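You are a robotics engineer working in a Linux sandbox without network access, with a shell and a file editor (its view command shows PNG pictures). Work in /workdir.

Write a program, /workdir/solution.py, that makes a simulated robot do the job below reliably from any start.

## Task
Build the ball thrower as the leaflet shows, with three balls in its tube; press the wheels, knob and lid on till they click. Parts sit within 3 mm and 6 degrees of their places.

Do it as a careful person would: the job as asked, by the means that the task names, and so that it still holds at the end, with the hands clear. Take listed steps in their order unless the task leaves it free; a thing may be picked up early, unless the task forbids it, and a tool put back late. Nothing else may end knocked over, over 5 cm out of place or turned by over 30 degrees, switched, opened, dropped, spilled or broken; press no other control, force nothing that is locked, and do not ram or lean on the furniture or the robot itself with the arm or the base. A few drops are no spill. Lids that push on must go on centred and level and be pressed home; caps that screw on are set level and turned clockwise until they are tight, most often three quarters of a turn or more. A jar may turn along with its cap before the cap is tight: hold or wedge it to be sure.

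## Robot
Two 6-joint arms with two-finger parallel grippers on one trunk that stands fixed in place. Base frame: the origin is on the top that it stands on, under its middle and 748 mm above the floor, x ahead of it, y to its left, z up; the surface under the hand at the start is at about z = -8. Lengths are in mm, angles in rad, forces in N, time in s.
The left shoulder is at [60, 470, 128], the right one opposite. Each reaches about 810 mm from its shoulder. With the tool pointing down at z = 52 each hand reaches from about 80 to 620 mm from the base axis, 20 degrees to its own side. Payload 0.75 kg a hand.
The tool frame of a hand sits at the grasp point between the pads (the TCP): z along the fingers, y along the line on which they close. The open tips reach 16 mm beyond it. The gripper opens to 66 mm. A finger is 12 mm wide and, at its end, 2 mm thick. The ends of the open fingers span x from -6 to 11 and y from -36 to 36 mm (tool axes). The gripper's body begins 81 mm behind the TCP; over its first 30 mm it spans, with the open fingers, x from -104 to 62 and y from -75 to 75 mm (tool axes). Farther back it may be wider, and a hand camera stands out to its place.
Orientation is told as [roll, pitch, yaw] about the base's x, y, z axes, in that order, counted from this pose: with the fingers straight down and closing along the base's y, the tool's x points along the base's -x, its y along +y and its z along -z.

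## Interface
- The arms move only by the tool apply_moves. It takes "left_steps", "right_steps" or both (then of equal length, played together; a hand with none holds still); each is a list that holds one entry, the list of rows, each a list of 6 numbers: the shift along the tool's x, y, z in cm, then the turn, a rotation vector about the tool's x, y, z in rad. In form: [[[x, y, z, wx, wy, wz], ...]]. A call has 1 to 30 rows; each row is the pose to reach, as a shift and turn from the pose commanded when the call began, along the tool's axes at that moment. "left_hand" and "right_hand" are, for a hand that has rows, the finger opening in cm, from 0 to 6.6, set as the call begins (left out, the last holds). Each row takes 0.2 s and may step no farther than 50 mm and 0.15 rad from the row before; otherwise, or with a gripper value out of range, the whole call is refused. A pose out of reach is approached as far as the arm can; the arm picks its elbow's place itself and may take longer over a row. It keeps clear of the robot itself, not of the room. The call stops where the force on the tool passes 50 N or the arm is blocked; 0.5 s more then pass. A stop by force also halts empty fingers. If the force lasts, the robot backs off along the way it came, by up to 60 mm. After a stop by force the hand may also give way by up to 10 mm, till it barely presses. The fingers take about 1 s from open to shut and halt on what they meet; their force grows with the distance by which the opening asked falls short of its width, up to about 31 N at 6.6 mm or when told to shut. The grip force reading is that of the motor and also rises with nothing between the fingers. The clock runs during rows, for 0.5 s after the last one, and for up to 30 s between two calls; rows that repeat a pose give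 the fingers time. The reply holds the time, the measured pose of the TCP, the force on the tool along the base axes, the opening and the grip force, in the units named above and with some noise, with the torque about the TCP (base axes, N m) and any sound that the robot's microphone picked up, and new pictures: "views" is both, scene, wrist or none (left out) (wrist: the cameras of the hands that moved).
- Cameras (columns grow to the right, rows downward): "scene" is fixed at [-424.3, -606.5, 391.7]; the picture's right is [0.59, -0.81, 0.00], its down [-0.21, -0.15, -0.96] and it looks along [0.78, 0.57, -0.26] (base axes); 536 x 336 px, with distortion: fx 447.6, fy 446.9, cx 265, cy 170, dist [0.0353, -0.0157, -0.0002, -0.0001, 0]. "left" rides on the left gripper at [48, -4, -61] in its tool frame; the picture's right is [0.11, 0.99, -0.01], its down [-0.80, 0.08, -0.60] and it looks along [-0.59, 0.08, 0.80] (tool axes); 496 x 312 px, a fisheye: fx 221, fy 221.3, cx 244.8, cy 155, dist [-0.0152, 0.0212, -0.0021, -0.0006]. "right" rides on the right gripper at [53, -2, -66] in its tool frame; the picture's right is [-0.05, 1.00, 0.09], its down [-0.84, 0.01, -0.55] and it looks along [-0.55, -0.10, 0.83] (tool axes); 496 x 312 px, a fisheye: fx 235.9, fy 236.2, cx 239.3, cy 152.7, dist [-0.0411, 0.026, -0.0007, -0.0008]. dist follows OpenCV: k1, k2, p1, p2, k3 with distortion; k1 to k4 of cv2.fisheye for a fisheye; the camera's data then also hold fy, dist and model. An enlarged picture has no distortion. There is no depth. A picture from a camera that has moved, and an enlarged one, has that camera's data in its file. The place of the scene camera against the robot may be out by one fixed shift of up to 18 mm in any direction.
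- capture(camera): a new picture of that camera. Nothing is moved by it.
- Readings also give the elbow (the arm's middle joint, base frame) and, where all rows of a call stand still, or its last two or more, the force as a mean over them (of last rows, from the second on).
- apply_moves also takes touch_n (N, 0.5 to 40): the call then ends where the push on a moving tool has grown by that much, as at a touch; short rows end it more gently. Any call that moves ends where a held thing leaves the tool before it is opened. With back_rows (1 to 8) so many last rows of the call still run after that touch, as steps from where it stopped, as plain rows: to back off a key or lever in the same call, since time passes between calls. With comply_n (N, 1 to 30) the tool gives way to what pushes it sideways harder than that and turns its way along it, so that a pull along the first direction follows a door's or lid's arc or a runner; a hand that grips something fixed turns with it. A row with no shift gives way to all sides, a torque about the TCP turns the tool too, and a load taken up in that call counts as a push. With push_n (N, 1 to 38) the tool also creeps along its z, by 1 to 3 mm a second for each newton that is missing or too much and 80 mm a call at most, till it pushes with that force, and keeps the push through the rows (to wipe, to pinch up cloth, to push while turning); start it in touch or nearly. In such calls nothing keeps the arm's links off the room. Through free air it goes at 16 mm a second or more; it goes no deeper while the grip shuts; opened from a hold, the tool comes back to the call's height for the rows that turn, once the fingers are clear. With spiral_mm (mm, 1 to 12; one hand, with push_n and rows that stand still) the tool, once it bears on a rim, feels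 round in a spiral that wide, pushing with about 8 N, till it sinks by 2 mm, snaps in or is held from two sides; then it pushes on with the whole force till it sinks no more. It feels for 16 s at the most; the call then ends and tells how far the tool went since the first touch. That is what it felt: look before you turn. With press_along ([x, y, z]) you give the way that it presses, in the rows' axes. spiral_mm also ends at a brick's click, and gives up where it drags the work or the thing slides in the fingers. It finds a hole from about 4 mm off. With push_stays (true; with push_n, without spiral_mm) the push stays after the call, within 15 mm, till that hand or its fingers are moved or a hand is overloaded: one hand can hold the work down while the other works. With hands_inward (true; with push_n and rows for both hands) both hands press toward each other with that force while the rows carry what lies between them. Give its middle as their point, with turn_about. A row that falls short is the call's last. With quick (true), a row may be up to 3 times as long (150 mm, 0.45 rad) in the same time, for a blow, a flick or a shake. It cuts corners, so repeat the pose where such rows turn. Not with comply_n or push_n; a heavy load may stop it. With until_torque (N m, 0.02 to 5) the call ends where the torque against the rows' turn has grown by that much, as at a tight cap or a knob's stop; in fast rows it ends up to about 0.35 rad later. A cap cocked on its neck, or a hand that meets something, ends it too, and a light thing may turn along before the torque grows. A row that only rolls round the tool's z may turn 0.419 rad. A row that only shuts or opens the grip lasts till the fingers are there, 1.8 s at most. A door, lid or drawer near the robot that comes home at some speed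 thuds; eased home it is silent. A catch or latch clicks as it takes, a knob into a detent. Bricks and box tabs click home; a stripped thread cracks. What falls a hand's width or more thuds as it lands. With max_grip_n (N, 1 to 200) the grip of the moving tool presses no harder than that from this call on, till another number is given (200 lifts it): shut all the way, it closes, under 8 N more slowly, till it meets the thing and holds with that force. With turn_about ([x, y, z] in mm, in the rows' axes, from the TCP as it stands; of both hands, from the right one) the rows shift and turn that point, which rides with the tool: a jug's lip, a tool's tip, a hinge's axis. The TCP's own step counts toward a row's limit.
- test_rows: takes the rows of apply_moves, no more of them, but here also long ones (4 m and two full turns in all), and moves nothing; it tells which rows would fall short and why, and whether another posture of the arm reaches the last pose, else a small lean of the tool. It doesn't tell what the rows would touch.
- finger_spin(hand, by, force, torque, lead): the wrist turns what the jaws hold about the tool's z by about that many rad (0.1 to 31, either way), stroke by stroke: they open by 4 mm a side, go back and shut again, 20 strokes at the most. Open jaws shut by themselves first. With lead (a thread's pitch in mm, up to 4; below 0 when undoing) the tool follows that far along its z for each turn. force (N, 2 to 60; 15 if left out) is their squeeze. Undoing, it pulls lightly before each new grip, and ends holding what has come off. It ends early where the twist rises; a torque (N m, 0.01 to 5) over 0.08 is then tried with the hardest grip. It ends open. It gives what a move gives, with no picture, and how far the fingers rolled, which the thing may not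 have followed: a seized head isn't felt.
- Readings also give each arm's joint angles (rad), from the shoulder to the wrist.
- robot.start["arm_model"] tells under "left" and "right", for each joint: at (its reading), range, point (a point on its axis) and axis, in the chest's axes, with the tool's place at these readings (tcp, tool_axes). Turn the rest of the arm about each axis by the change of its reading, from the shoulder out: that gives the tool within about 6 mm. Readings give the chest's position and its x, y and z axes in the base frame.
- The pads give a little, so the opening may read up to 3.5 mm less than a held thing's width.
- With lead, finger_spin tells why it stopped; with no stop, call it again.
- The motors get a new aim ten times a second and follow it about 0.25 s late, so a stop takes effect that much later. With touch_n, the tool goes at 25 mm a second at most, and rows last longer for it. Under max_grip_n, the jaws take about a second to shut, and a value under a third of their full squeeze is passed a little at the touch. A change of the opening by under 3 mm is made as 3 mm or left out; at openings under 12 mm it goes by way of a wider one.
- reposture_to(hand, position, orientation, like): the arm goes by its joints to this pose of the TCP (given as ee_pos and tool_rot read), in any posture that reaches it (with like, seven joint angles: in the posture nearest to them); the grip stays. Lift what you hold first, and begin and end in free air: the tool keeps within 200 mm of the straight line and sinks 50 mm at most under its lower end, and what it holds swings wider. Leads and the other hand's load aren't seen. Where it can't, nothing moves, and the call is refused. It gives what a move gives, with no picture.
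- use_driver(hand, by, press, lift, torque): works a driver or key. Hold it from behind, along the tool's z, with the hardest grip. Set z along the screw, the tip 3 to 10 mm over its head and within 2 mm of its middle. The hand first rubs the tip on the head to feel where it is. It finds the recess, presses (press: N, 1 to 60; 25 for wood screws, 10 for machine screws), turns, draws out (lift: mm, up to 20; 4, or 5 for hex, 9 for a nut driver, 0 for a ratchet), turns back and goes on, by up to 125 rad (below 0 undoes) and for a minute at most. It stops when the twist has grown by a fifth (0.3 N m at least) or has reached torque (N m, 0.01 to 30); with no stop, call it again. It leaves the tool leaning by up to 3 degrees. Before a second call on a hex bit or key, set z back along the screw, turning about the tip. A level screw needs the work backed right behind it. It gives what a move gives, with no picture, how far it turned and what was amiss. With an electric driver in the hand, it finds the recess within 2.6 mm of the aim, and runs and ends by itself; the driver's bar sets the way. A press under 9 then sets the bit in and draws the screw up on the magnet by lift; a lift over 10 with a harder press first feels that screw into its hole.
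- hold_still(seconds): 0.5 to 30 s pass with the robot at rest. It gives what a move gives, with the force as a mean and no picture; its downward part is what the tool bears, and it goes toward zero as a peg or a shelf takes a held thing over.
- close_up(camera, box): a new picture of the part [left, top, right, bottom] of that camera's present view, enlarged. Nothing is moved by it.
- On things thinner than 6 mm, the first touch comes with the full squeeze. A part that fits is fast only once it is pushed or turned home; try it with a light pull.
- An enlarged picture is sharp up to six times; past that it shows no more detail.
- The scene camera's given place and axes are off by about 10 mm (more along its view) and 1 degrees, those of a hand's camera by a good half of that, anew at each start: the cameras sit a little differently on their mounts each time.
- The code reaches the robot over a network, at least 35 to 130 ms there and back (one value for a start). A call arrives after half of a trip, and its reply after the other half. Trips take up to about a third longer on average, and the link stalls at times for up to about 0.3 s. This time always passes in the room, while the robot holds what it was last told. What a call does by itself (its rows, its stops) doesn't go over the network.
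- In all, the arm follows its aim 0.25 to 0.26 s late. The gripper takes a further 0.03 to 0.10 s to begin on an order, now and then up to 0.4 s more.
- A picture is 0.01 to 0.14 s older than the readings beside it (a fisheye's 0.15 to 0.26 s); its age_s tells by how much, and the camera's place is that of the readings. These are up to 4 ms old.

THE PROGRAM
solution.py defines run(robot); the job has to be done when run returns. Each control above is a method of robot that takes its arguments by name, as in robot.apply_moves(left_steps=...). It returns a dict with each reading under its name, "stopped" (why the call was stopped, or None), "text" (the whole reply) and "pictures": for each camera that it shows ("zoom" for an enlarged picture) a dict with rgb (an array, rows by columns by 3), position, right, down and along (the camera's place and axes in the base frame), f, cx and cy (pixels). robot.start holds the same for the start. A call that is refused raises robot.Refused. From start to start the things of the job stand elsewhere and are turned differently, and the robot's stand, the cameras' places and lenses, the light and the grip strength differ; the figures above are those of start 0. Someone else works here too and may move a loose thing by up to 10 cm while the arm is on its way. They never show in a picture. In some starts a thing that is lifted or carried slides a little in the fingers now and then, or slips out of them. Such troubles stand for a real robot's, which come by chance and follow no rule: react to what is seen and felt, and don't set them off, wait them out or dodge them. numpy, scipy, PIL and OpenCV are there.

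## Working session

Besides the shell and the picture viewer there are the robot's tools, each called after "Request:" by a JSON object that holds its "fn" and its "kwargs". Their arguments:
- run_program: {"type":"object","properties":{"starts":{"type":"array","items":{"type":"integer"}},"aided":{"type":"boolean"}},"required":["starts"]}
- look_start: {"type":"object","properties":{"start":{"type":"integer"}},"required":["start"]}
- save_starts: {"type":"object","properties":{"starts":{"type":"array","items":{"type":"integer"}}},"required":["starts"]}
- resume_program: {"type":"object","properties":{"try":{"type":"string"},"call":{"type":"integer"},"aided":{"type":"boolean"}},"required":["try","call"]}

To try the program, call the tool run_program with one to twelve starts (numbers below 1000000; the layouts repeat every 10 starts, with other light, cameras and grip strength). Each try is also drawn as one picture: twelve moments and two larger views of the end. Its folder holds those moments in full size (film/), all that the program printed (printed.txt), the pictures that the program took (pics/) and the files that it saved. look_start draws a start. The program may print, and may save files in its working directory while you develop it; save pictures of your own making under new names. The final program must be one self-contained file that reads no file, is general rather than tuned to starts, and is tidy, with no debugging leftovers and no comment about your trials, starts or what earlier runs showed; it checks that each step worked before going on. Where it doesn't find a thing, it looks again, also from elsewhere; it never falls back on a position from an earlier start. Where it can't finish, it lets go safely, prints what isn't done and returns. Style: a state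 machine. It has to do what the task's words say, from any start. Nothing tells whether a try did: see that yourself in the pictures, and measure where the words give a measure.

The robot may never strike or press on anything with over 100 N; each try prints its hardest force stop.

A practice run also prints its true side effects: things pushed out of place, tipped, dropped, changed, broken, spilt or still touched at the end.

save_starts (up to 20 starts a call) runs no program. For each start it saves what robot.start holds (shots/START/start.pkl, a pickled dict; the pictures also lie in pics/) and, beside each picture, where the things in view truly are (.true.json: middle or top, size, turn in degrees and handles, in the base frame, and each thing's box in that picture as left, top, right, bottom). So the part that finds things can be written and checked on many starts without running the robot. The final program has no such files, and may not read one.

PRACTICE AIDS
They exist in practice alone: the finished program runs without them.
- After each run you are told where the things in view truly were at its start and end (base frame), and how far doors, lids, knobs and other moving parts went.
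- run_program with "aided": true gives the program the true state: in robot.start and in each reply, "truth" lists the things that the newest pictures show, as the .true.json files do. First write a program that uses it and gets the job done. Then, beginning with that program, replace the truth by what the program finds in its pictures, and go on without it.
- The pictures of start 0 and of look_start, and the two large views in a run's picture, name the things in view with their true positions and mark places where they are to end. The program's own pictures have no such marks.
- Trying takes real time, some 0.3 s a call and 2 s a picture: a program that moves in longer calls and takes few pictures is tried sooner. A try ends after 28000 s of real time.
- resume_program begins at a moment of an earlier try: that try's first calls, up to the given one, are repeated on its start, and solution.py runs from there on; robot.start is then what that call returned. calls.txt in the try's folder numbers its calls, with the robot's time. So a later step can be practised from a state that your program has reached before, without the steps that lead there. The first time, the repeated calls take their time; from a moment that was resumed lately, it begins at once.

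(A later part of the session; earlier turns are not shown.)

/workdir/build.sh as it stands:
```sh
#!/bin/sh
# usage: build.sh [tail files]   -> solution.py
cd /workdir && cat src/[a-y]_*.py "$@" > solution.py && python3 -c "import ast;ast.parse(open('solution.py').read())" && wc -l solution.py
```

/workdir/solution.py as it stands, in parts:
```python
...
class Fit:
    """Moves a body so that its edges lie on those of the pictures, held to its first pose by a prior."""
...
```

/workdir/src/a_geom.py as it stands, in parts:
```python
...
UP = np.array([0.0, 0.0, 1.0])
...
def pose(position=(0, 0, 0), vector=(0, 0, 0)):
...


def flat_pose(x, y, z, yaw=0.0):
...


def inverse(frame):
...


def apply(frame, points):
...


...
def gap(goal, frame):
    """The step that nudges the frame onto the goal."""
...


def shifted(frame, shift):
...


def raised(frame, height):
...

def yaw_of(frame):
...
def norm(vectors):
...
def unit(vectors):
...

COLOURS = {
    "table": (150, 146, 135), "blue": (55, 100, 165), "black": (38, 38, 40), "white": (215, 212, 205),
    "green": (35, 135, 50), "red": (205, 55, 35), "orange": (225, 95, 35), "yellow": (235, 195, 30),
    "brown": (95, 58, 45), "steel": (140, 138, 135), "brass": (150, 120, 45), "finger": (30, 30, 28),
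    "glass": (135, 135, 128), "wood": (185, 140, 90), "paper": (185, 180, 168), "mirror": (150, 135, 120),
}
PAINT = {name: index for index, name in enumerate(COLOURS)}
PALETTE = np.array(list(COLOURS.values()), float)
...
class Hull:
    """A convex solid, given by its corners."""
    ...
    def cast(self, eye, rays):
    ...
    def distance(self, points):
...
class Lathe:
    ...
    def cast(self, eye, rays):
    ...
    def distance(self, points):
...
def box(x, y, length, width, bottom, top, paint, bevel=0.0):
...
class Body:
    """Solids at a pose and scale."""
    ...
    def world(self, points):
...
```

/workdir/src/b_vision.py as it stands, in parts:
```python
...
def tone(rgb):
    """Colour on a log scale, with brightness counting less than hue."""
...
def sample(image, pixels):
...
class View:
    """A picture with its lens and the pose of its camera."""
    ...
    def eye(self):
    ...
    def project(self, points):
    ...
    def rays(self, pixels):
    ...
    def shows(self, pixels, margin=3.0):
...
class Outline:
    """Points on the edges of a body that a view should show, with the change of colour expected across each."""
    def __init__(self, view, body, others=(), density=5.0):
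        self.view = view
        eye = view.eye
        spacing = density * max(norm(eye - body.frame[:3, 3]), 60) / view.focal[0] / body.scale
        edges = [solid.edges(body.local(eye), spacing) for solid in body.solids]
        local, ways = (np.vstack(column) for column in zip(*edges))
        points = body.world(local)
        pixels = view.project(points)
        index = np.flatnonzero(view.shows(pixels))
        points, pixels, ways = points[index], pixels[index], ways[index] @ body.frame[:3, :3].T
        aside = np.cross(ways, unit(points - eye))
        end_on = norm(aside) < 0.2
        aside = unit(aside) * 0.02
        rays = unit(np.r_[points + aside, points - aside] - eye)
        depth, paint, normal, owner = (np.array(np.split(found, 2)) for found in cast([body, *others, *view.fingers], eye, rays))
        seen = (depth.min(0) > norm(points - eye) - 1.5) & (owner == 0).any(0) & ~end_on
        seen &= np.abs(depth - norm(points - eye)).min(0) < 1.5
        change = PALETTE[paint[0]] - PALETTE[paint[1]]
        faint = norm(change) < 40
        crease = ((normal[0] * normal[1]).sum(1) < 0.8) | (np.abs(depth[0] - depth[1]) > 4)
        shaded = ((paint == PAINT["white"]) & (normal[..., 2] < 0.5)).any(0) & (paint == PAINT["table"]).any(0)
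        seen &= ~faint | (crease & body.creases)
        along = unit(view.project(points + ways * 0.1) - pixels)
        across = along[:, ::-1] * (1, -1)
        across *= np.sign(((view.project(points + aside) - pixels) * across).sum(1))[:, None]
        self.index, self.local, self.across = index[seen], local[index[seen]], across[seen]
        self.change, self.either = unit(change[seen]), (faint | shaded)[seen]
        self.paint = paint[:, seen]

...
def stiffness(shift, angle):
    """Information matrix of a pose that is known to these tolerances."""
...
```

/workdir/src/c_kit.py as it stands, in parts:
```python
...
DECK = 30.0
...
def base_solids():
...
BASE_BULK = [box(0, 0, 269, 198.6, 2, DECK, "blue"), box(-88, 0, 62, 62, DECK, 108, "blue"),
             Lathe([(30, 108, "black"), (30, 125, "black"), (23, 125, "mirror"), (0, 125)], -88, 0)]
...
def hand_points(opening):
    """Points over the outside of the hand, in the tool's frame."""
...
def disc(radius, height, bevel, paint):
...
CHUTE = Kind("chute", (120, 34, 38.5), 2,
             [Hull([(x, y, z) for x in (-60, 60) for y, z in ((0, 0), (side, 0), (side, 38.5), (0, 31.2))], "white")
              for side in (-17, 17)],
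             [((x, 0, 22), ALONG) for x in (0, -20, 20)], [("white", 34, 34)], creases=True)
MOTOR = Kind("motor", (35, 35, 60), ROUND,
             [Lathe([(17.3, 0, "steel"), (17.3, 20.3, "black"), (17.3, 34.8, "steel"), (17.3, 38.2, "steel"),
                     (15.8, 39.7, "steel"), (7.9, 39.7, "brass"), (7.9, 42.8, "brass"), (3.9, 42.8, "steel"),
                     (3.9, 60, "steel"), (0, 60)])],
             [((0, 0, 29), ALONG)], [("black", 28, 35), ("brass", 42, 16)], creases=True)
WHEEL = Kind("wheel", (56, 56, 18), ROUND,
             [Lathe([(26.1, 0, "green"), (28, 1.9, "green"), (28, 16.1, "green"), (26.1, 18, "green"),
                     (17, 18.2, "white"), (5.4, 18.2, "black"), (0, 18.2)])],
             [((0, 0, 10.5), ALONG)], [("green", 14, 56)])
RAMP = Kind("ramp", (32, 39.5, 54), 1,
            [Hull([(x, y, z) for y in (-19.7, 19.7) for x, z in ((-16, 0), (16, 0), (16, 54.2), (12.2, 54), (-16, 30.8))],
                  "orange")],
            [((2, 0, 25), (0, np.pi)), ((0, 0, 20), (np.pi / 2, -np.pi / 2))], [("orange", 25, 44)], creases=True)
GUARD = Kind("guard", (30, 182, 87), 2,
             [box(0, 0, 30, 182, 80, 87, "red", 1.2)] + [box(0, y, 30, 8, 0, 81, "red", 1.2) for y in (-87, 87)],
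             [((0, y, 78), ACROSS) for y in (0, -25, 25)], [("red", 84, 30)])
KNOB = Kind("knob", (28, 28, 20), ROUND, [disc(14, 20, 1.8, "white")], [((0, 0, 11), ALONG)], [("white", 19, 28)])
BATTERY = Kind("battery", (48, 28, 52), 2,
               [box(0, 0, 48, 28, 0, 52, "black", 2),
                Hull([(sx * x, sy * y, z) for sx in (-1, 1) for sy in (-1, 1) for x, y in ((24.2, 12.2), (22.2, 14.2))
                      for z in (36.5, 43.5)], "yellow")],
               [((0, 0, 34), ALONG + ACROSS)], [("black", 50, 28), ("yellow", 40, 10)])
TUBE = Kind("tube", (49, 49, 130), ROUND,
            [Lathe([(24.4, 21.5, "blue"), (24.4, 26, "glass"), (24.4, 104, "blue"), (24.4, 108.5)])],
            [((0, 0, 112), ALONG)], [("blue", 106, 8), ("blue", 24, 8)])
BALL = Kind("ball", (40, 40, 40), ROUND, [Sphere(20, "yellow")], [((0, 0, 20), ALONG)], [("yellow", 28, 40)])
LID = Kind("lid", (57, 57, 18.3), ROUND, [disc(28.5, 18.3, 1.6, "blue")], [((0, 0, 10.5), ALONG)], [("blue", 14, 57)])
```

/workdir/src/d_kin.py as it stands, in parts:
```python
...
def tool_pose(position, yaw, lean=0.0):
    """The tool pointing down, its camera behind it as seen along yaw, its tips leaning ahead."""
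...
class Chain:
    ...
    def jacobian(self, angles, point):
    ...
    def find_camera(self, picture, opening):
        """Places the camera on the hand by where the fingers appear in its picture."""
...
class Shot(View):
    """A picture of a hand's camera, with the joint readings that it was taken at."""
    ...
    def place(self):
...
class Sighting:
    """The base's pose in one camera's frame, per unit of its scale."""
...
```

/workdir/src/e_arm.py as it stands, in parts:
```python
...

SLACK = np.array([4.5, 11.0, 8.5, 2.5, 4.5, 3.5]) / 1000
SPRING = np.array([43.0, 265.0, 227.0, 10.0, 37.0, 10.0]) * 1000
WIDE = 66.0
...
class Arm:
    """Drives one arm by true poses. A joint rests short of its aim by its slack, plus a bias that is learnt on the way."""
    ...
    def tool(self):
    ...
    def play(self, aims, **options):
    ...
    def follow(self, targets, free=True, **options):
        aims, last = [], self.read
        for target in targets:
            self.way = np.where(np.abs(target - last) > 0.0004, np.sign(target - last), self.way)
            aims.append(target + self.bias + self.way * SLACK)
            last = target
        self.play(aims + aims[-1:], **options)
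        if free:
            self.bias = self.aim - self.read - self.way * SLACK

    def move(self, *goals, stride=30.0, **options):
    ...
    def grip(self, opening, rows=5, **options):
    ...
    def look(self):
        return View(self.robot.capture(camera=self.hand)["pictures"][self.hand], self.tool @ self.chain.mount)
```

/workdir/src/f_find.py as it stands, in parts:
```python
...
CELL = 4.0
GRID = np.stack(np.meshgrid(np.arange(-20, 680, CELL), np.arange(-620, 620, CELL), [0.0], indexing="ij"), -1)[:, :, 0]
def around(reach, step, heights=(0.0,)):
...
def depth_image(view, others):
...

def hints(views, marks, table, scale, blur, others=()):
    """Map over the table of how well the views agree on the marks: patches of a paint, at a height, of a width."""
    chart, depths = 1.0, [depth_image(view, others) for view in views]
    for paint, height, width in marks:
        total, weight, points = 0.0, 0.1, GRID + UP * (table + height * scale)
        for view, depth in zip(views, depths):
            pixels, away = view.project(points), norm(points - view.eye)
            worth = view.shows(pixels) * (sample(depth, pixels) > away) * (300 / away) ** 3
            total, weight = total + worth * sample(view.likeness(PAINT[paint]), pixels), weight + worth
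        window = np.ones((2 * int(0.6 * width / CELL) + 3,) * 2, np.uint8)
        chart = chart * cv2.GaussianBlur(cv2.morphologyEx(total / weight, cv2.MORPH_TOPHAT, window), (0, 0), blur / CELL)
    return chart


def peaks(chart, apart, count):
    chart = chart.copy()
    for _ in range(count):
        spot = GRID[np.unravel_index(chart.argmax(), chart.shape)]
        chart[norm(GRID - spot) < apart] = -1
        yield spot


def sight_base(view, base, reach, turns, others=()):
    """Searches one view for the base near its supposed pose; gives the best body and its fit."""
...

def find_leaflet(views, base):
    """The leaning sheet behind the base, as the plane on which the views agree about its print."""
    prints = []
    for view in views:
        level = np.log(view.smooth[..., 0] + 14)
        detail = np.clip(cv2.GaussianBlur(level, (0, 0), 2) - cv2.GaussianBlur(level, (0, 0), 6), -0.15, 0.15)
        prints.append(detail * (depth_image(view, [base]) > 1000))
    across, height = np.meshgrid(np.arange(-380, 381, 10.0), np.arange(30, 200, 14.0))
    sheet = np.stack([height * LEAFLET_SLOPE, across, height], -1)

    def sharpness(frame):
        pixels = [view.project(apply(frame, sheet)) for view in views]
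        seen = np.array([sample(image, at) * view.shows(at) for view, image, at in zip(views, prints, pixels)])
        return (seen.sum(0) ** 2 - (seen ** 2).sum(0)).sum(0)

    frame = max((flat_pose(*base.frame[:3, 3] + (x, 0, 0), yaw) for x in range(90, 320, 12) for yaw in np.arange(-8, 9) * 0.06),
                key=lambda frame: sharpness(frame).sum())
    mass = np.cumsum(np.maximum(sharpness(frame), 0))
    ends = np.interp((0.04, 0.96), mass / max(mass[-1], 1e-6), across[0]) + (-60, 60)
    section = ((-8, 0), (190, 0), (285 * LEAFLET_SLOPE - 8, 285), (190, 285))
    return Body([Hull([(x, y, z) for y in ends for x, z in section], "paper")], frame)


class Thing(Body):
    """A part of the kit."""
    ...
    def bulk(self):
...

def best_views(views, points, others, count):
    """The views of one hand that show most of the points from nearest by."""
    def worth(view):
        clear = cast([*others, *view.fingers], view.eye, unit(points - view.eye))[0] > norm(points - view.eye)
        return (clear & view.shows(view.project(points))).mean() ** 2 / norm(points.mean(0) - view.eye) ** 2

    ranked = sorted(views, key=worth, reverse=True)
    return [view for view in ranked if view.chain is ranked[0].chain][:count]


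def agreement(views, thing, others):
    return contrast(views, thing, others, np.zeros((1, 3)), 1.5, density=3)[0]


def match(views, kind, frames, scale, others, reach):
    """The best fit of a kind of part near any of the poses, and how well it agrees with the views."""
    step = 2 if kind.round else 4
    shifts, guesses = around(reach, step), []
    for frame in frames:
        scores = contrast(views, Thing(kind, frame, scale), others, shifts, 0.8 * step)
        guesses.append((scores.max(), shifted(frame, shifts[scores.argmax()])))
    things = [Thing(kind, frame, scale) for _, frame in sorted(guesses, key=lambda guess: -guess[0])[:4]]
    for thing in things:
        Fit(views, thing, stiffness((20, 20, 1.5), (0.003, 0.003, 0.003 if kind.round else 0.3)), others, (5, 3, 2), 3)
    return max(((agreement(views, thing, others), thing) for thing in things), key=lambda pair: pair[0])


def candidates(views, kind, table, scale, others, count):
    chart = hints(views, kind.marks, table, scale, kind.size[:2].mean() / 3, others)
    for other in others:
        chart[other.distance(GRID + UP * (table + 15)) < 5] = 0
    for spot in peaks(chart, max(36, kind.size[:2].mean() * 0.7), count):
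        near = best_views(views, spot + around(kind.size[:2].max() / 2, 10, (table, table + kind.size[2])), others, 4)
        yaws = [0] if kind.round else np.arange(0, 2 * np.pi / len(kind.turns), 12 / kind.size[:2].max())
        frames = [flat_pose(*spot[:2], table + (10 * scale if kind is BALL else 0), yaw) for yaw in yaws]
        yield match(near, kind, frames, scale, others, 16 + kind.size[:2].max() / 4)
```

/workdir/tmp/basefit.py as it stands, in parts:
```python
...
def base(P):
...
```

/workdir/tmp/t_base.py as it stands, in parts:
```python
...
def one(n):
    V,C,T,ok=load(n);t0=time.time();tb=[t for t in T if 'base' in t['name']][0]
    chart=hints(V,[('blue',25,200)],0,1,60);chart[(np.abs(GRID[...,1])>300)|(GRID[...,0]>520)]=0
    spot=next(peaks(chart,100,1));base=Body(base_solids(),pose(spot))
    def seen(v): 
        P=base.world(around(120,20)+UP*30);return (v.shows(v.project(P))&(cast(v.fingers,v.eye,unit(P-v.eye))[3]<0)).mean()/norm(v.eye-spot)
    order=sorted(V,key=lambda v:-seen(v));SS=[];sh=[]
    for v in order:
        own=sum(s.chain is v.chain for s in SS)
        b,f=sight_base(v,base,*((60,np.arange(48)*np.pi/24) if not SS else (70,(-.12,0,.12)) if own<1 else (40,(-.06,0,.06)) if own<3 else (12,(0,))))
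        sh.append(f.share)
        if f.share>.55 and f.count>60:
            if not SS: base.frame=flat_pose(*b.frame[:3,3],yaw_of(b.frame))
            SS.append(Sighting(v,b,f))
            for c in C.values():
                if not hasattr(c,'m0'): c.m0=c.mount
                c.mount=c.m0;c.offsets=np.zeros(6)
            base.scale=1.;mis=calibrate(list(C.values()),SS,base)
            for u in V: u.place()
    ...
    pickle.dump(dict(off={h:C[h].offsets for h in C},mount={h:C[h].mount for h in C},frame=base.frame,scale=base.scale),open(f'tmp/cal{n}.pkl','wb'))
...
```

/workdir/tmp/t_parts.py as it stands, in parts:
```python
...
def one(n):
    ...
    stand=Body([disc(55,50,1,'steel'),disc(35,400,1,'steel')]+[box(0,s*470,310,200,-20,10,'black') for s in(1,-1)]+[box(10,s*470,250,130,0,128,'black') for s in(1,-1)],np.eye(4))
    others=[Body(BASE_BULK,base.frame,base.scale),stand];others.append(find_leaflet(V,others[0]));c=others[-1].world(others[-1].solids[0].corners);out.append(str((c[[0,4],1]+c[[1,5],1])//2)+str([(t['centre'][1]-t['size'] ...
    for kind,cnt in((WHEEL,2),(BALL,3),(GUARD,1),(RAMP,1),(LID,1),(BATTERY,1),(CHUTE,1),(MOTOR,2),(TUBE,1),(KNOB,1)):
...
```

View /workdir/tmp/m.png

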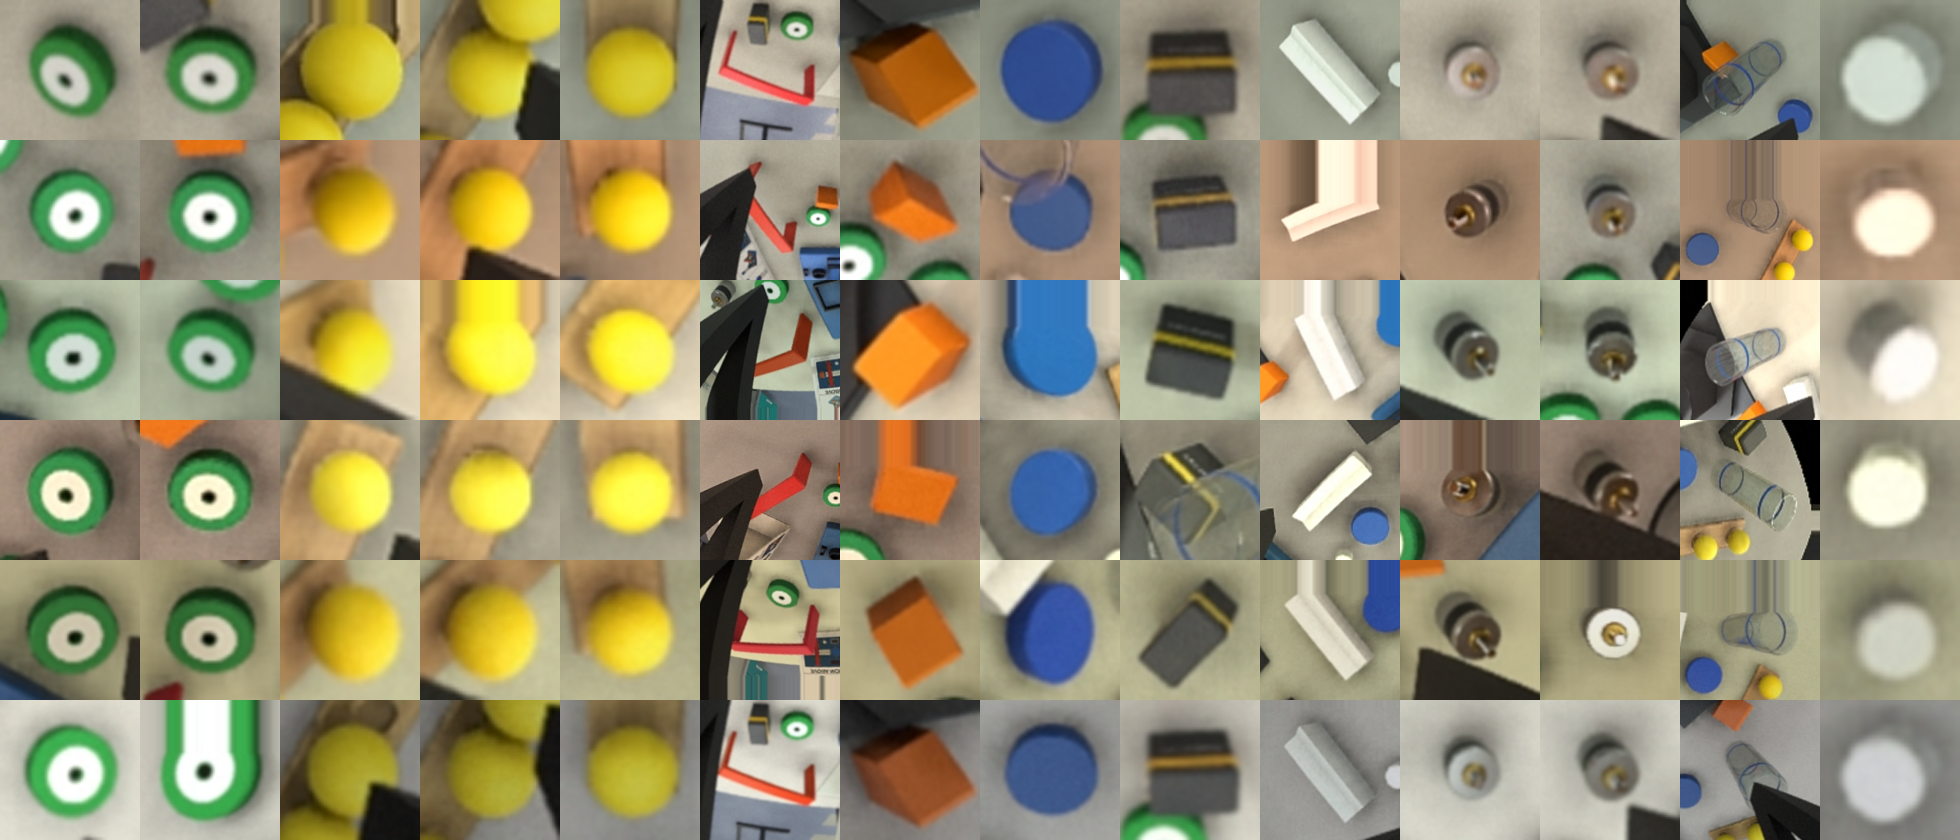

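```bash
cd /workdir && python3 - <<'EOF'
p='src/a_geom.py';s=open(p).read()
a=s.index('COLOURS = {');b=s.index('PAINT = ')
s=s[:a]+'''COLOURS = {
    "table": (150, 146, 135), "blue": (53, 94, 158), "black": (52, 52, 51), "white": (205, 204, 198),
    "green": (48, 124, 58), "red": (187, 60, 50), "orange": (195, 102, 33), "yellow": (205, 182, 44),
    "brown": (95, 58, 45), "steel": (115, 110, 101), "brass": (125, 98, 50), "finger": (40, 40, 38),
    "glass": (135, 135, 128), "ring": (70, 90, 125), "wood": (175, 138, 90), "mirror": (150, 135, 120),
}
'''+s[b:];open(p,'w').write(s)
p='src/b_vision.py';s=open(p).read()
s=s.replace('''        seen &= ~faint |''','''        shiny = np.isin(paint, (PAINT["steel"], PAINT["mirror"])).any(0) & (paint != PAINT["black"]).all(0)
        seen &= ~faint |''').replace('(faint | shaded)[seen]','(faint | shaded | shiny)[seen]')
open(p,'w').write(s)
p='src/c_kit.py';s=open(p).read()
s=s.replace('(24.4, 21.5, "blue")','(24.4, 21.5, "ring")').replace('(24.4, 104, "blue")','(24.4, 104, "ring")')
for a,b in (('[("white", 34, 34)]','[("white", 34, 34, 0)]'),('[("black", 28, 35), ("brass", 42, 16)]','[("black", 28, 24, 14), ("brass", 42, 14, 0)]'),('("green", 14, 56)','("green", 14, 20, 23)'),('("orange", 25, 44)','("orange", 25, 50, 0)'),
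            ('("red", 84, 30)','("red", 84, 45, 0)'),('("white", 19, 28)','("white", 19, 28, 0)'),('[("black", 50, 28), ("yellow", 40, 10)]','[("black", 50, 40, 0), ("yellow", 40, 14, 20)]'),('[("blue", 106, 8), ("blue", 24, 8)]','[("ring", 106, 5, 24.4), ("ring", 24, 5, 24.4)]'),
            ('("yellow", 28, 40)','("yellow", 28, 40, 0)'),('("blue", 14, 57)','("blue", 14, 57, 0)')):
    assert a in s,a; s=s.replace(a,b)
open(p,'w').write(s)
p='src/f_find.py';s=open(p).read()
a=s.index('def hints');b=s.index('def peaks')
s=s[:a]+'''def hints(views, marks, table, scale, others=()):
    """Map over the table of how well the views agree on the marks: paint at a height, of a width, in a ring or patch."""
    chart, depths = 1.0, [depth_image(view, others) for view in views]
    for paint, height, width, radius in marks:
        total, weight, points = 0.0, 0.1, GRID + UP * (table + height * scale)
        for view, depth in zip(views, depths):
            window = np.ones((2 * int(0.6 * width * view.focal[0] / max(view.eye[2] - points[0, 0, 2], 90)) + 3,) * 2)
            likeness = cv2.morphologyEx(view.likeness(PAINT[paint]), cv2.MORPH_TOPHAT, window)
            pixels, away = view.project(points), norm(points - view.eye)
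            worth = view.shows(pixels) * (sample(depth, pixels) > away) * (300 / np.maximum(away, 200)) ** 3
            total, weight = total + worth * sample(likeness, pixels), weight + worth
        span = np.arange(-int((radius + 2 * width) / CELL), int((radius + 2 * width) / CELL) + 1) * CELL
        off = (np.hypot(span, span[:, None]) - radius * scale) / width
        core, rim = np.exp(-(off / 0.45) ** 2), np.exp(-off ** 2)
        chart = chart * np.maximum(cv2.filter2D(total / weight, -1, core / core.sum() - 0.8 * rim / rim.sum()), 0)
    return chart


'''+s[b:]
s=s.replace('kind.marks, table, scale, kind.size[:2].mean() / 3, others)','kind.marks, table, scale, others)').replace('"paper"','"white"')
a=s.index('def agreement');b=s.index('def match')
s=s[:a]+'''def agreement(views, thing, others):
    """Correlation between the views and a drawing of the thing with a little of the table round it."""
    pairs = [np.zeros((0, 2, 3))]
    for view in views:
        half = 0.65 * norm(thing.kind.size) * view.focal[0] / norm(view.eye - thing.middle)
        line = np.arange(-half, half, max(1, half / 45))
        pixels = np.stack(np.meshgrid(line, line), -1) + view.project(thing.middle)
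        _, paint, normal, owner = cast([thing, *others, *view.fingers], view.eye, view.rays(pixels.reshape(-1, 2)))
        near = cv2.dilate((owner == 0).astype(np.uint8).reshape(len(line), -1), np.ones((7, 7))).ravel() > 0
        near &= (owner <= 0) & view.shows(pixels).ravel() & ((paint != PAINT["steel"]) | (normal[:, 2] < 0.5))
        drawn = tone(PALETTE[paint] * (0.68 + 0.32 * np.maximum(normal[:, 2:], 0)))
        if near.any():
            both = np.stack([drawn, sample(view.tones, pixels).reshape(-1, 3)], 1)[near]
            pairs.append(both - both.mean(0))
    drawn, seen = np.vstack(pairs).transpose(1, 0, 2)
    return (drawn * seen).sum() / np.sqrt(((drawn ** 2).sum() + 0.2) * ((seen ** 2).sum() + 0.1 * (drawn ** 2).sum() + 0.2))


'''+s[b:]
s=s.replace("16 + kind.size[:2].max() / 4)","12 + np.ptp(kind.size[:2]) / 2)")
open(p,'w').write(s)
p='tmp/t_parts.py';s=open(p).read()
a=s.index(";others.append(find_leaflet");b=s.index("\n",a);s=s[:a]+s[b:]
open(p,'w').write(s)
p='tmp/t_base.py';s=open(p).read()
s=s.replace("hints(V,[('blue',25,200)],0,1,60)","hints(V,[('blue',25,220,0)],0,1)")
open(p,'w').write(s)
EOF
time python3 tmp/t_parts.py
```

```text
21 whee r1 81/16 | ball r2 66/48 | guar r0 78/15 | ramp r0 81/41 | lid r0 84/18 | batt r0 70/7 | chut r0 78/0 | moto r1 70/61 | tube r0 49/5 | knob r0 88/20 t32
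20 whee r1 76/4 | ball r2 60/49 | guar r2 86/29 | ramp r0 73/31 | lid r0 83/34 | batt r0 67/34 | chut r0 74/8 | moto r1 59/69 | tube r0 51/12 | knob r0 88/24 t32
22 whee r1 74/11 | ball r3 75/56 | guar r1 85/23 | ramp r0 78/32 | lid r0 83/30 | batt r0 59/22 | chut r1 75/1 | moto r1 61/55 | tube r0 38/7 | knob r0 89/38 t31
23 whee r1 76/11 | ball r2 75/61 | guar r1 87/19 | ramp r0 78/36 | lid r0 82/21 | batt r0 51/31 | chut r0 80/34 | moto r3 60/57 | tube r0 35/6 | knob r2 87/42 t31
4 whee r1 82/15 | ball r3 64/48 | guar r0 85/26 | ramp r0 78/46 | lid r0 85/30 | batt r0 74/34 | chut r0 82/21 | moto r1 77/67 | tube r0 42/6 | knob r0 75/28 t33
25 whee r1 78/9 | ball r2 60/34 | guar r1 83/17 | ramp r0 66/34 | lid r0 81/21 | batt r0 72/27 | chut r0 74/15 | moto r1 64/61 | tube r0 47/3 | knob r0 87/24 t33
26 whee r1 76/8 | ball r2 67/49 | guar r0 86/26 | ramp r0 80/37 | lid r0 78/29 | batt r0 54/34 | chut r1 82/29 | moto r1 63/37 | tube r0 43/5 | knob r0 85/37 t31
27 whee r1 79/12 | ball r2 73/46 | guar r0 71/19 | ramp r0 76/35 | lid r0 77/25 | batt r0 67/34 | chut r1 80/17 | moto r1 74/43 | tube r0 35/7 | knob r0 83/33 t32
28 whee r1 80/19 | ball r2 73/48 | guar r0 82/22 | ramp r0 80/36 | lid r0 81/30 | batt r0 70/21 | chut r1 85/6 | moto r1 71/64 | tube r0 37/6 | knob r0 85/25 t33
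29 whee r1 80/17 | ball r2 74/53 | guar r0 78/10 | ramp r0 81/39 | lid r0 81/21 | batt r0 64/34 | chut r1 85/6 | moto r1 76/46 | tube r0 46/10 | knob r0 86/21 t32
13 whee r1 82/12 | ball r2 58/40 | guar r0 88/14 | ramp r0 77/31 | lid r0 83/22 | batt r0 63/30 | chut r1 73/9 | moto r1 77/48 | tube r0 44/7 | knob r0 87/37 t30
10 whee r1 77/11 | ball r2 53/37 | guar r0 83/38 | ramp r0 66/47 | lid r0 83/31 | batt r0 70/24 | chut r0 81/13 | moto r1 72/61 | tube r0 45/6 | knob r0 86/20 t33
real	3m15.950s
user	6m26.025s
sys	0m0.522s
```

```bash
cd /workdir
cat >> src/c_kit.py <<'EOF'
STAND = Body([disc(58, 60, 1, "steel"), Hull([(x + lean, y, z) for lean, z in ((0, 0), (-70, 450)) for x in (-60, 32)
                                              for y in (-32, 32)], "steel")]
             + [box(15, side * 470, 270, 180, -20, 10, "black") for side in (-1, 1)]
             + [box(10, side * 470, 230, 130, 0, 150, "black") for side in (-1, 1)], np.eye(4))


class Step:
    """One part to fit: its seat on the base, how far above that it first touches, and whether it must click."""

    def __init__(self, kind, seat, entry, clicks=False):
        self.kind, self.seat, self.entry, self.clicks = kind, np.array(seat, float), entry, clicks


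def leaflet_steps():
    return ([Step(CHUTE, (10, 0, DECK), 8)]
            + [Step(MOTOR, (40, y, DECK), 17) for y in (47, -47)]
            + [Step(WHEEL, (40, y, 73.5), 16.5, clicks=True) for y in (47, -47)]
            + [Step(RAMP, (100.7, 0, DECK), 8.5), Step(GUARD, (40, 0, DECK), 10.5),
               Step(KNOB, (-20, -68, 33.5), 11, clicks=True), Step(BATTERY, (-90, -70, DECK), 10), Step(TUBE, (-88, 0, 108), 17)]
            + [Step(BALL, (-88, 0, z), 224 - z) for z in (108, 148, 188)]
            + [Step(LID, (-88, 0, 223), 15, clicks=True)])


EOF
cat > src/g_plan.py <<'EOF'
# ---------------------------------------------------------------- choosing grips and routes

PINCH = np.array([1.0, 0.0, 9.0])
LEANS = np.array([0, 0.12, 0.24, 0.36, 0.48, 0.62, -0.12, -0.24, -0.36, -0.48, -0.62])
HOVER = 60.0
HOPELESS = 50.0


def carried(tools, points):
    return points @ np.swapaxes(tools[..., :3, :3], -1, -2) + tools[..., None, :3, 3]


def clearance(points, obstacles):
    return np.min([obstacle.distance(points).min(-1) for obstacle in obstacles], axis=0)


def skin(thing):
    """Points over a thing's bulk, in the room."""
    length, width, height = thing.kind.size
    if thing.kind.round:
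        rim = [apply(frame, (length / 2, 0, 0))[:2] for frame in thing.kind.turns[::3]]
    else:
        rim = list(itertools.product(*(np.linspace(-side / 2, side / 2, int(side / 25) + 2) for side in (length, width))))
    return thing.world([(x, y, z) for x, y in rim for z in (0, height)])


class Hold:
    """A way to hold a kind of part: the tool's pose in the part's frame."""

    def __init__(self, kind, scale, point, yaw, lean):
        self.frame = tool_pose(np.multiply(point, scale), yaw, lean) @ pose(-PINCH)
        self.width = np.abs(self.frame[:3, 1]) @ kind.size * scale
        self.opening = min(self.width + 16, WIDE)
        self.cost = norm(np.array(point[:2])) / 25 + self.width / 100


def holds(kind, scale):
    return [Hold(kind, scale, point, yaw, lean) for point, yaws in kind.grips for yaw in yaws for lean in LEANS]


def best_turn(arm, kind, hold, frame, obstacles):
    """Of the poses that look alike for this kind of part, the one best reached with this hold, and its cost."""
    frames = frame @ kind.turns
    tools = frames @ hold.frame
    leeway = np.minimum(arm.chain.leeway(tools), arm.chain.leeway(pose(UP * HOVER) @ tools))
    costs = np.where(leeway > 0.1, 5 * np.maximum(0.4 - leeway, 0) + 6 * (1 + tools[:, 2, 2]), np.inf)
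    fit = np.isfinite(costs)
    if fit.any():
        room = clearance(carried(tools[fit], hand_points(hold.opening)), obstacles)
        costs[fit] += np.interp(room, (-30, -2, 1, 4, 10, 25), (500, HOPELESS, 8, 2, 0.4, 0))
        costs[fit] += 0.05 * np.abs(arm.chain.angles(tools[fit])[:, 5])
    return costs.min(), frames[costs.argmin()]


class Transfer:
    """One arm takes a thing where it lies and brings it to a goal pose."""

    def __init__(self, arm, thing, hold, goal, obstacles):
        self.arm, self.thing, self.hold = arm, thing, hold
        taking, self.start = best_turn(arm, thing.kind, hold, thing.frame, obstacles)
        leaving, self.goal = best_turn(arm, thing.kind, hold, goal, obstacles) if np.isfinite(taking) else (0, goal)
        self.cost = taking + leaving + hold.cost


def within_reach(arm, tool):
    """The pose, drawn toward the shoulder as far as the arm's length demands."""
    wrist = tool[:3, 3] - tool[:3, 2] * arm.chain.wrist - arm.chain.shoulder
    spare = np.sqrt(max((0.98 * (arm.chain.upper + arm.chain.fore)) ** 2 - wrist[2] ** 2, 0)) - norm(wrist[:2])
    return shifted(tool, unit(wrist * (1, 1, 0)) * min(spare, 0))


def route(arm, goal, points, obstacles):
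    """Up, across and down, no higher than the things in the way demand."""
    start, routes = arm.tool, []
    for height in max(start[2, 3], goal[2, 3]) + np.arange(0, 260, 20):
        corners = [within_reach(arm, raised(end, height - end[2, 3])) for end in (start, goal)]
        room = clearance(carried(np.array(corners[:1] + arm.line(*corners, 15)), points), obstacles).min()
        routes.append((room, corners))
        if room > 22:
            break
    return max(routes, key=lambda pair: pair[0])[1] + [goal]


EOF
cat > src/h_bench.py <<'EOF'
# ---------------------------------------------------------------- what is known of the bench

SURE = {WHEEL: 0.5, BALL: 0.45, GUARD: 0.55, RAMP: 0.55, LID: 0.55, BATTERY: 0.42, CHUTE: 0.55, MOTOR: 0.45, TUBE: 0.22, KNOB: 0.58}


class Bench:
    """The base, the loose parts, the fitted parts and what else must not be hit."""

    def __init__(self, chains):
        self.chains, self.base = chains, Body(base_solids(), np.eye(4))
        self.loose, self.fitted, self.fixtures = [], [], [STAND]

    @property
    def table(self):
        return self.base.frame[2, 3]

    @property
    def scale(self):
        return self.base.scale

    @property
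    def block(self):
        return Body(BASE_BULK, self.base.frame, self.scale)

    def seat(self, step):
        return self.base.frame @ pose(step.seat * self.scale)

    def parts(self, but=None):
        return ([Thing(step.kind, self.seat(step), self.scale) for step in self.fitted]
                + [thing for thing in self.loose if thing is not but])

    def obstacles(self, but=None):
        return [self.block, *self.fixtures] + [thing.bulk for thing in self.parts(but)]

    def calibrate(self, shots):
        """Finds the base, and by it the scale of the kit, the table's height and the errors of both arms."""
        chart = hints(shots, [("blue", DECK, 220, 0)], 0, 1) * (np.abs(GRID[..., 1]) < 320)
        self.base.frame = pose(next(peaks(chart, 100, 1)))
        deck, mounts, sightings = self.base.world(around(120, 20, (DECK,))), [chain.mount for chain in self.chains], []
        for shot in sorted(shots, key=lambda shot: -worth(shot, deck, ())):
            known = min(sum(sighting.chain is shot.chain for sighting in sightings), 3)
            turns = np.arange(48) * np.pi / 24 if not sightings else (0,) if known == 3 else (-0.1, 0, 0.1)
            seen, fit = sight_base(shot, self.base, (80, 40, 40, 12)[known], turns)
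            if fit.share < 0.55 or fit.count < 60:
                continue
            if not sightings:
                self.base.frame = flat_pose(*seen.frame[:3, 3], yaw_of(seen.frame))
            sightings.append(Sighting(shot, seen, fit))
            for chain, mount in zip(self.chains, mounts):
                chain.offsets, chain.mount = np.zeros(6), mount
            calibrate(self.chains, sightings, self.base)
            for other in shots:
                other.place()
        return all(sum(sighting.chain is chain for sighting in sightings) >= 5 for chain in self.chains)

    def find_parts(self, shots, kinds):
        self.loose, self.fixtures = [], [STAND]
        for kind, sure in SURE.items():
            if kind is BATTERY:
                self.fixtures.append(find_leaflet(shots, self.block, self.parts()))
            others = [self.block, *self.fixtures, *self.parts()]
            wanted = kinds.count(kind)
            found = list(candidates(shots, kind, self.table, self.scale, others, wanted + 3)) if wanted else []
            for score, thing in sorted(found, key=lambda pair: -pair[0]):
                if wanted and score > sure and all(other.bulk.distance(thing.middle) > 8 for other in self.loose):
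                    self.loose.append(thing)
                    wanted -= 1


EOF
python3 - <<'EOF'
p='/workdir/src/f_find.py';s=open(p).read()
a=s.index('def best_views');b=s.index('def agreement')
s=s[:a]+'''def visible(view, points, others):
    clear = cast([*others, *view.fingers], view.eye, unit(points - view.eye))[0] > norm(points - view.eye)
    return (clear & view.shows(view.project(points))).mean()


def worth(view, points, others):
    return visible(view, points, others) / norm(points.mean(0) - view.eye)


def best_views(views, points, others, count):
    """The views of one hand that show most of the points from nearest by."""
    ranked = sorted(views, key=lambda view: -worth(view, points, others))
    return [view for view in ranked if view.chain is ranked[0].chain][:count]


'''+s[b:]
s=s.replace('def find_leaflet(views, base):','def find_leaflet(views, base, others):').replace('depth_image(view, [base])','depth_image(view, [base, *others])')
a=s.index('    mass = np.cumsum');b=s.index('    section = ')
s=s[:a]+'''    middle = across[0, np.convolve(np.sqrt(np.maximum(sharpness(frame), 0)), np.ones(int(36 * base.scale)), "same").argmax()]
    ends = middle + np.array([-230, 230]) * base.scale
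'''+s[b:]
open(p,'w').write(s)
p='/workdir/src/e_arm.py';s=open(p).read()
s=s.replace('[4.5, 11.0, 8.5, 2.5, 4.5, 3.5]','[2.8, 10.5, 5.5, 1.0, 1.5, 2.0]').replace('[43.0, 265.0, 227.0, 10.0, 37.0, 10.0]','[67.0, 330.0, 240.0, 65.0, 110.0, 10.0]')
s=s.replace('''        return View(self.robot.capture(camera=self.hand)["pictures"][self.hand], self.tool @ self.chain.mount)
''','''        return Shot(self.robot.capture(camera=self.hand)["pictures"][self.hand], self.chain, self.read, self.opening)

    def settle(self, goal, point, tolerance, tries=10):
        """Brings a point that rides with the tool over its place at the goal, by short run-ups of the wrist's joints."""
        lead = np.zeros(6)
        for _ in range(tries):
            here = apply(self.tool, point)
            error = apply(goal, point) - here
            if norm(error[:2]) < tolerance and abs(error[2]) < 1.5:
                return True
            if norm(error[:2]) > 3 or abs(error[2]) > 1.5:
                self.move(goal)
                continue
            change = np.zeros(6)
            change[3:5] = np.linalg.lstsq(self.chain.jacobian(self.angles, here)[:2, 3:5], error[:2], rcond=0.2)[0]
            moving = np.abs(change) > tolerance / 350
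            aim = self.aim + change * moving * np.where(lead, 0.7, 1.0)
            lead = np.where(moving & (lead == 0), np.sign(change) * 0.012, lead)
            self.play([aim - lead * moving] * 2 + [aim] * 2)
            self.bias = self.aim - self.read - self.way * SLACK
        return False

    def push(self, goal, point, force, rows=3):
        """Aims at the goal as if a load of this force bore up on the point; gives how far short of it the point stays."""
        angles = self.chain.angles(goal)
        target = angles - self.chain.offsets
        way = np.where(np.abs(target - self.read) > 0.002, np.sign(target - self.read), self.way)
        aim = target + self.bias + way * SLACK - force * self.chain.jacobian(angles, apply(goal, point))[2] / SPRING
        self.way, first = way, self.aim
        self.play([first + (aim - first) * share for share in np.arange(1, rows + 1) / rows] + [aim])
        return (apply(self.tool, point) - apply(goal, point))[2]
''').replace('> 0.0004','> 0.001')
open(p,'w').write(s)
EOF
cat > tmp/tail_exp.py <<'EOF'
import pickle,time
np.set_printoptions(precision=1,suppress=True,linewidth=200)
LOGF=open('log.txt','w')
def log(*a): print(*a,file=LOGF,flush=True)
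NPIC=[0]
def snap(name,view,bodies,others=()):
    z=2;im=cv2.resize(np.clip(view.rgb,0,255).astype(np.uint8)[:,:,::-1],None,fx=z,fy=z,interpolation=cv2.INTER_CUBIC)
    for b in bodies:
        o=Outline(view,b,[x for x in list(bodies)+list(others) if x is not b],4)
        for p,e in zip((view.project(b.world(o.local))+.5)*z-.5,o.either): cv2.circle(im,(int(p[0]*16),int(p[1]*16)),12,(255,0,255) if e else (0,255,255),-1,cv2.LINE_AA,4)
    NPIC[0]+=1;cv2.imwrite(f'd{NPIC[0]:03d}_{name}.jpg',im)
SURVEY=[(300,470,-1.57),(170,370,-.8),(420,370,-1.9),(290,300,-1.3),(130,230,-.35),(380,210,-2.1),(170,90,-.5),(300,130,-1.4),(250,60,0.1)]
def park(a): return tool_pose((300,a.side*470,250),-a.side*1.57)
def mrad(g): return np.r_[g[:3],g[3:]*1000]
def run(robot):
    arms=[Arm(robot,h) for h in('left','right')];shots=[];bench=Bench([a.chain for a in arms]);steps=leaflet_steps()
    for a in arms: a.move(park(a),**{a.hand+'_hand':6.6})
    for a in arms:
        a.chain.find_camera(robot.capture(camera=a.hand)['pictures'][a.hand],a.opening)
        for x,y,yaw in SURVEY:
            a.move(within_reach(a,tool_pose((x,a.side*y,250 if y>150 else 215),a.side*yaw)));a.play([a.aim]);shots.append(a.look())
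        a.move(park(a))
    log(bench.calibrate(shots),bench.scale,bench.table);bench.find_parts(shots,[s.kind for s in steps]);log([(t.kind.name,t.middle) for t in bench.loose])
    def travel(a,goal,thing=None):
        P=hand_points(a.opening)
        if thing: P=np.r_[P,apply(inverse(a.tool),skin(thing))]
        a.move(*route(a,goal,P,bench.obstacles(thing)));a.move(goal)
    last=None
    for step in steps:
      try:
        k=step.kind;seat=bench.seat(step);name=k.name
        if k is BALL: seat=raised(seat,step.entry*bench.scale)
        obst=lambda t:[o for o in bench.obstacles(t) if not(k in(BALL,LID) and o.solids is TUBE.bulk and False)]
        T=min((Transfer(a,t,h,raised(seat,5) if k is BALL else seat,obst(t)) for a in arms for t in bench.loose if t.kind is k for h in holds(k,bench.scale)),key=lambda T:T.cost)
        log('==',name,T.arm.hand,'cost %.1f'%T.cost,'lean %.2f'%np.arccos(-T.hold.frame[2,2]))
        if T.cost>HOPELESS: continue
        a,th,hold=T.arm,T.thing,T.hold;th.frame=T.start;rel=inverse(bench.base.frame)@(raised(T.goal,-5) if k is BALL else T.goal)
        if last and last is not a: travel(last,park(last))
        last=a
        travel(a,raised(th.frame@hold.frame,HOVER));a.grip(hold.opening,2)
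        for h in(HOVER,(k.size[2]*th.scale-hold.frame[2,3]+16+8 if k is not MOTOR else 28)):
            if h<HOVER: a.move(raised(th.frame@hold.frame,h));a.play([a.aim])
            v=a.look();f0=th.frame;oth=[bench.block]+bench.parts(th)
            f=Fit([v],th,stiffness((8,8,2),(.01,.01,.001 if k.round else .1)),oth,(14,8,4,2));log('look',mrad(gap(th.frame,f0)),'%.2f'%f.share,f.count,'agree %.2f'%agreement([v],th,oth))
        snap('pick'+name,v,[th],oth)
        G=th.frame@hold.frame;a.settle(raised(G,h-3),PINCH,1.0);a.move(G,stride=8);a.settle(G,PINCH,1.5,3);log('at',mrad(gap(G,a.tool)))
        a.grip(0,6);log('grip',a.opening,'%.1f'%hold.width,a.reply[a.hand+'_grasp_force'],mrad(gap(G,a.tool)));held=inverse(a.tool)@th.frame
        a.move(raised(a.tool,HOVER),stride=15);th.frame=a.tool@held
        entry=(step.entry if k is not BALL else 14)*bench.scale
        travel(a,raised(bench.base.frame@rel,entry+15)@inverse(held),th)
        def observe(tag):
            nonlocal held
            v=a.look();th.frame=a.tool@held;R=np.kron(np.eye(2),a.tool[:3,:3]);oth=bench.parts(th)
            f=Fit([v],th,R@stiffness((3,2,2),(.015,.04,.001 if k.round else .03))@R.T,[bench.base]+oth,(12,6,3,2));d=gap(inverse(a.tool)@th.frame,held);held=inverse(a.tool)@th.frame
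            b=Body(bench.base.solids,bench.base.frame,bench.scale);g=Fit([v],b,stiffness((5,5,2),(.01,.01,.03)),[th]+oth,(10,5,3,2))
            goal=b.frame@rel
            if k.round: goal=goal@flat_pose(0,0,0,yaw_of(inverse(goal)@th.frame))
            log(tag,'held',mrad(d),'%.2f'%f.share,f.count,'seat',mrad(gap(b.frame@rel,bench.base.frame@rel)),'%.2f'%g.share,g.count,'off',mrad(gap(th.frame,goal)));snap(tag+name,v,[th,b],oth);return goal
        goal=observe('hov');a.move(raised(goal,entry+5)@inverse(held));a.play([a.aim]);goal=observe('low')
        for off in([3,2,1,0,0,0] if k is not BALL else [0]):
            ang=np.random.uniform(0,6.28);G=shifted(goal,(off*np.cos(ang),off*np.sin(ang),0))@inverse(held);pt=held[:3,3]
            a.move(raised(G,entry+2.5));ok=a.settle(raised(G,entry+2.5),pt,.4);e=gap(a.tool@held,goal);top=a.tool
            s=a.push(raised(top,-e[2]+entry-5),pt,0,5);e2=gap(a.tool@held,goal)
            log('try',off,ok,mrad(e),'short %.1f'%s,e2[:3],a.reply[a.hand+'_force'])
            if s<2.2: break
            a.move(raised(top,2))
        G=goal@inverse(held)
        for F in([0,3,8,14,20,26,32] if step.clicks else [0,3] if k is not BALL else [0]):
            s=a.push(G,pt,F);txt=[l for l in a.reply['text'].split('\n') if not l.startswith(('left','right','t:','chest'))]
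            log('push',F,mrad(gap(a.tool@held,goal)),a.reply[a.hand+'_force'],txt,[kk for kk in a.reply if 'sound' in kk])
            if txt: break
        a.push(a.tool,pt,0);observe('in')
        a.grip(hold.opening,4);a.move(raised(a.tool,25),stride=10);a.move(raised(a.tool,35));a.play([a.aim]);held=inverse(a.tool)@(th.frame if k is not BALL else bench.seat(step));observe('done')
        bench.loose.remove(th);bench.fitted.append(step)
      except Trouble as e:
        log('TROUBLE',e,a.reply['text'][-300:]);a.grip(66);a.move(raised(a.tool,60))
EOF
./build.sh tmp/tail_exp.py
```

```text
1220 solution.py
```

Request:
{"fn": "run_program", "kwargs": {"starts": [23,28], "aided": true}}

```text
start 23: the program crashed; ended at 866 s after 637 calls; force stops 0; side effects: none; picture: runs/009_start23/film.png
truly, at the start (base frame, mm): thrower base middle [292.0, 4.0, 53.0], turned -108.0 degrees; white ball chute middle [88.0, 235.0, 13.0], turned -44.0 degrees; wheel motor middle [91.0, -49.0, 23.0], turned -69.0 degrees; wheel motor middle [111.0, -222.0, 23.0], turned -111.0 degrees; orange ramp middle [373.0, -265.0, 20.0], turned -76.0 degrees; red wheel guard middle [436.0, -295.0, 35.0], turned -2.0 degrees; battery pack middle [112.0, 345.0, 19.0], turned -118.0 degrees; clear feed tube middle [200.0, 370.0, 55.0], turned -98.0 degrees; yellow practice ball middle [382.0, 368.0, 24.0], turned 24.0 degrees; yellow practice ball middle [363.0, 301.0, 24.0], turned 94.0 degrees; yellow practice ball middle [344.0, 234.0, 24.0], turned 176.0 degrees; green throwing wheel middle [205.0, -190.0, 3.0], turned -121.0 degrees; green throwing wheel middle [287.0, -228.0, 3.0], turned -139.0 degrees; white speed knob middle [211.0, 221.0, 4.0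], turned -48.0 degrees; blue tube lid middle [244.0, 302.0, 3.0], turned -77.0 degrees; ball holder middle [363.0, 301.0, 2.0], turned -106.0 degrees
truly, at the end (base frame, mm): thrower base middle [291.0, 5.0, 53.0], turned -108.0 degrees; white ball chute middle [288.0, -4.0, 41.0], turned 72.0 degrees; wheel motor middle [81.0, -52.0, 23.0], turned -68.0 degrees; wheel motor middle [321.0, -44.0, 50.0], turned 157.0 degrees; orange ramp middle [262.0, -85.0, 48.0], turned -108.0 degrees; red wheel guard middle [276.0, -27.0, 73.0], turned -108.0 degrees; battery pack middle [112.0, 345.0, 19.0], turned -118.0 degrees; clear feed tube middle [200.0, 370.0, 55.0], turned -98.0 degrees; yellow practice ball middle [382.0, 368.0, 24.0], turned 24.0 degrees; yellow practice ball middle [363.0, 301.0, 24.0], turned 94.0 degrees; yellow practice ball middle [344.0, 234.0, 24.0], turned 176.0 degrees; green throwing wheel middle [234.0, -23.0, 48.0], turned 155.0 degrees; green throwing wheel middle [321.0, -44.0, 72.0], turned -172.0 degrees; white speed knob middle [238.0, 42.0, 36.0], turned -81.0 degrees; blue tube lid middle [244.0, 302.0, 3.0], turned -77.0 degrees; leaflet middle [535.0, 60.0, 118.0], turned -95.0 degrees
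Traceback (most recent call last):
  File "solution.py", line 1178, in run
    T=min((Transfer(a,t,h,raised(seat,5) if k is BALL else seat,obst(t)) for a in arms for t in bench.loose if t.kind is k for h in holds(k,bench.scale)),key=lambda T:T.cost)
ValueError: min() iterable argument is empty

start 28: the program ran to its end; ended at 1260 s after 901 calls; force stops 0; side effects: bt ball1 on the floor; bt ball2 on the floor; picture: runs/009_start28/film.png
truly, at the start (base frame, mm): thrower base middle [270.0, 40.0, 61.0], turned -97.0 degrees; white ball chute middle [282.0, 327.0, 15.0], turned -86.0 degrees; wheel motor middle [163.0, -167.0, 26.0], turned -112.0 degrees; wheel motor middle [328.0, -238.0, 26.0], turned -120.0 degrees; orange ramp middle [202.0, -246.0, 23.0], turned 79.0 degrees; red wheel guard middle [444.0, -228.0, 40.0], turned 2.0 degrees; battery pack middle [146.0, 275.0, 22.0], turned -94.0 degrees; clear feed tube middle [378.0, 395.0, 63.0], turned -104.0 degrees; yellow practice ball middle [468.0, 332.0, 25.0], turned -120.0 degrees; yellow practice ball middle [463.0, 259.0, 25.0], turned -94.0 degrees; yellow practice ball middle [457.0, 186.0, 25.0], turned -94.0 degrees; green throwing wheel middle [249.0, -146.0, 5.0], turned -84.0 degrees; green throwing wheel middle [382.0, -176.0, 5.0], turned -91.0 degrees; white speed knob middle [368.0, 235.0, 6.0], turned -125.0 degrees; blue tube lid middle [354.0, 308.0, 5.0], turned -90.0 degrees; ball holder middle [463.0, 259.0, 1.0], turned -94.0 degrees
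truly, at the end (base frame, mm): thrower base middle [268.0, 42.0, 61.0], turned -96.0 degrees; white ball chute middle [267.0, 32.0, 47.0], turned 84.0 degrees; wheel motor middle [312.0, -5.0, 58.0], turned 166.0 degrees; wheel motor middle [215.0, 6.0, 58.0], turned 8.0 degrees; orange ramp middle [256.0, -64.0, 54.0], turned -97.0 degrees; red wheel guard middle [263.0, 0.0, 72.0], turned -96.0 degrees; battery pack middle [206.0, 143.0, 53.0], turned -96.0 degrees; clear feed tube middle [192.0, 333.0, 21.0], turned -166.0 degrees; yellow practice ball middle [280.0, 139.0, 128.0], turned -94.0 degrees; yellow practice ball middle [-1161.0, 123.0, -724.0], turned 20.0 degrees; green throwing wheel middle [312.0, -5.0, 82.0], turned 14.0 degrees; green throwing wheel middle [215.0, 6.0, 82.0], turned -82.0 degrees; white speed knob middle [200.0, 71.0, 41.0], turned 49.0 degrees; blue tube lid middle [310.0, 268.0, 5.0], turned 97.0 degrees; ball holder middle [465.0, 259.0, 1.0], turned -95.0 degrees; leaflet middle [610.0, -2.0, 126.0], turned -90.0 degrees
```

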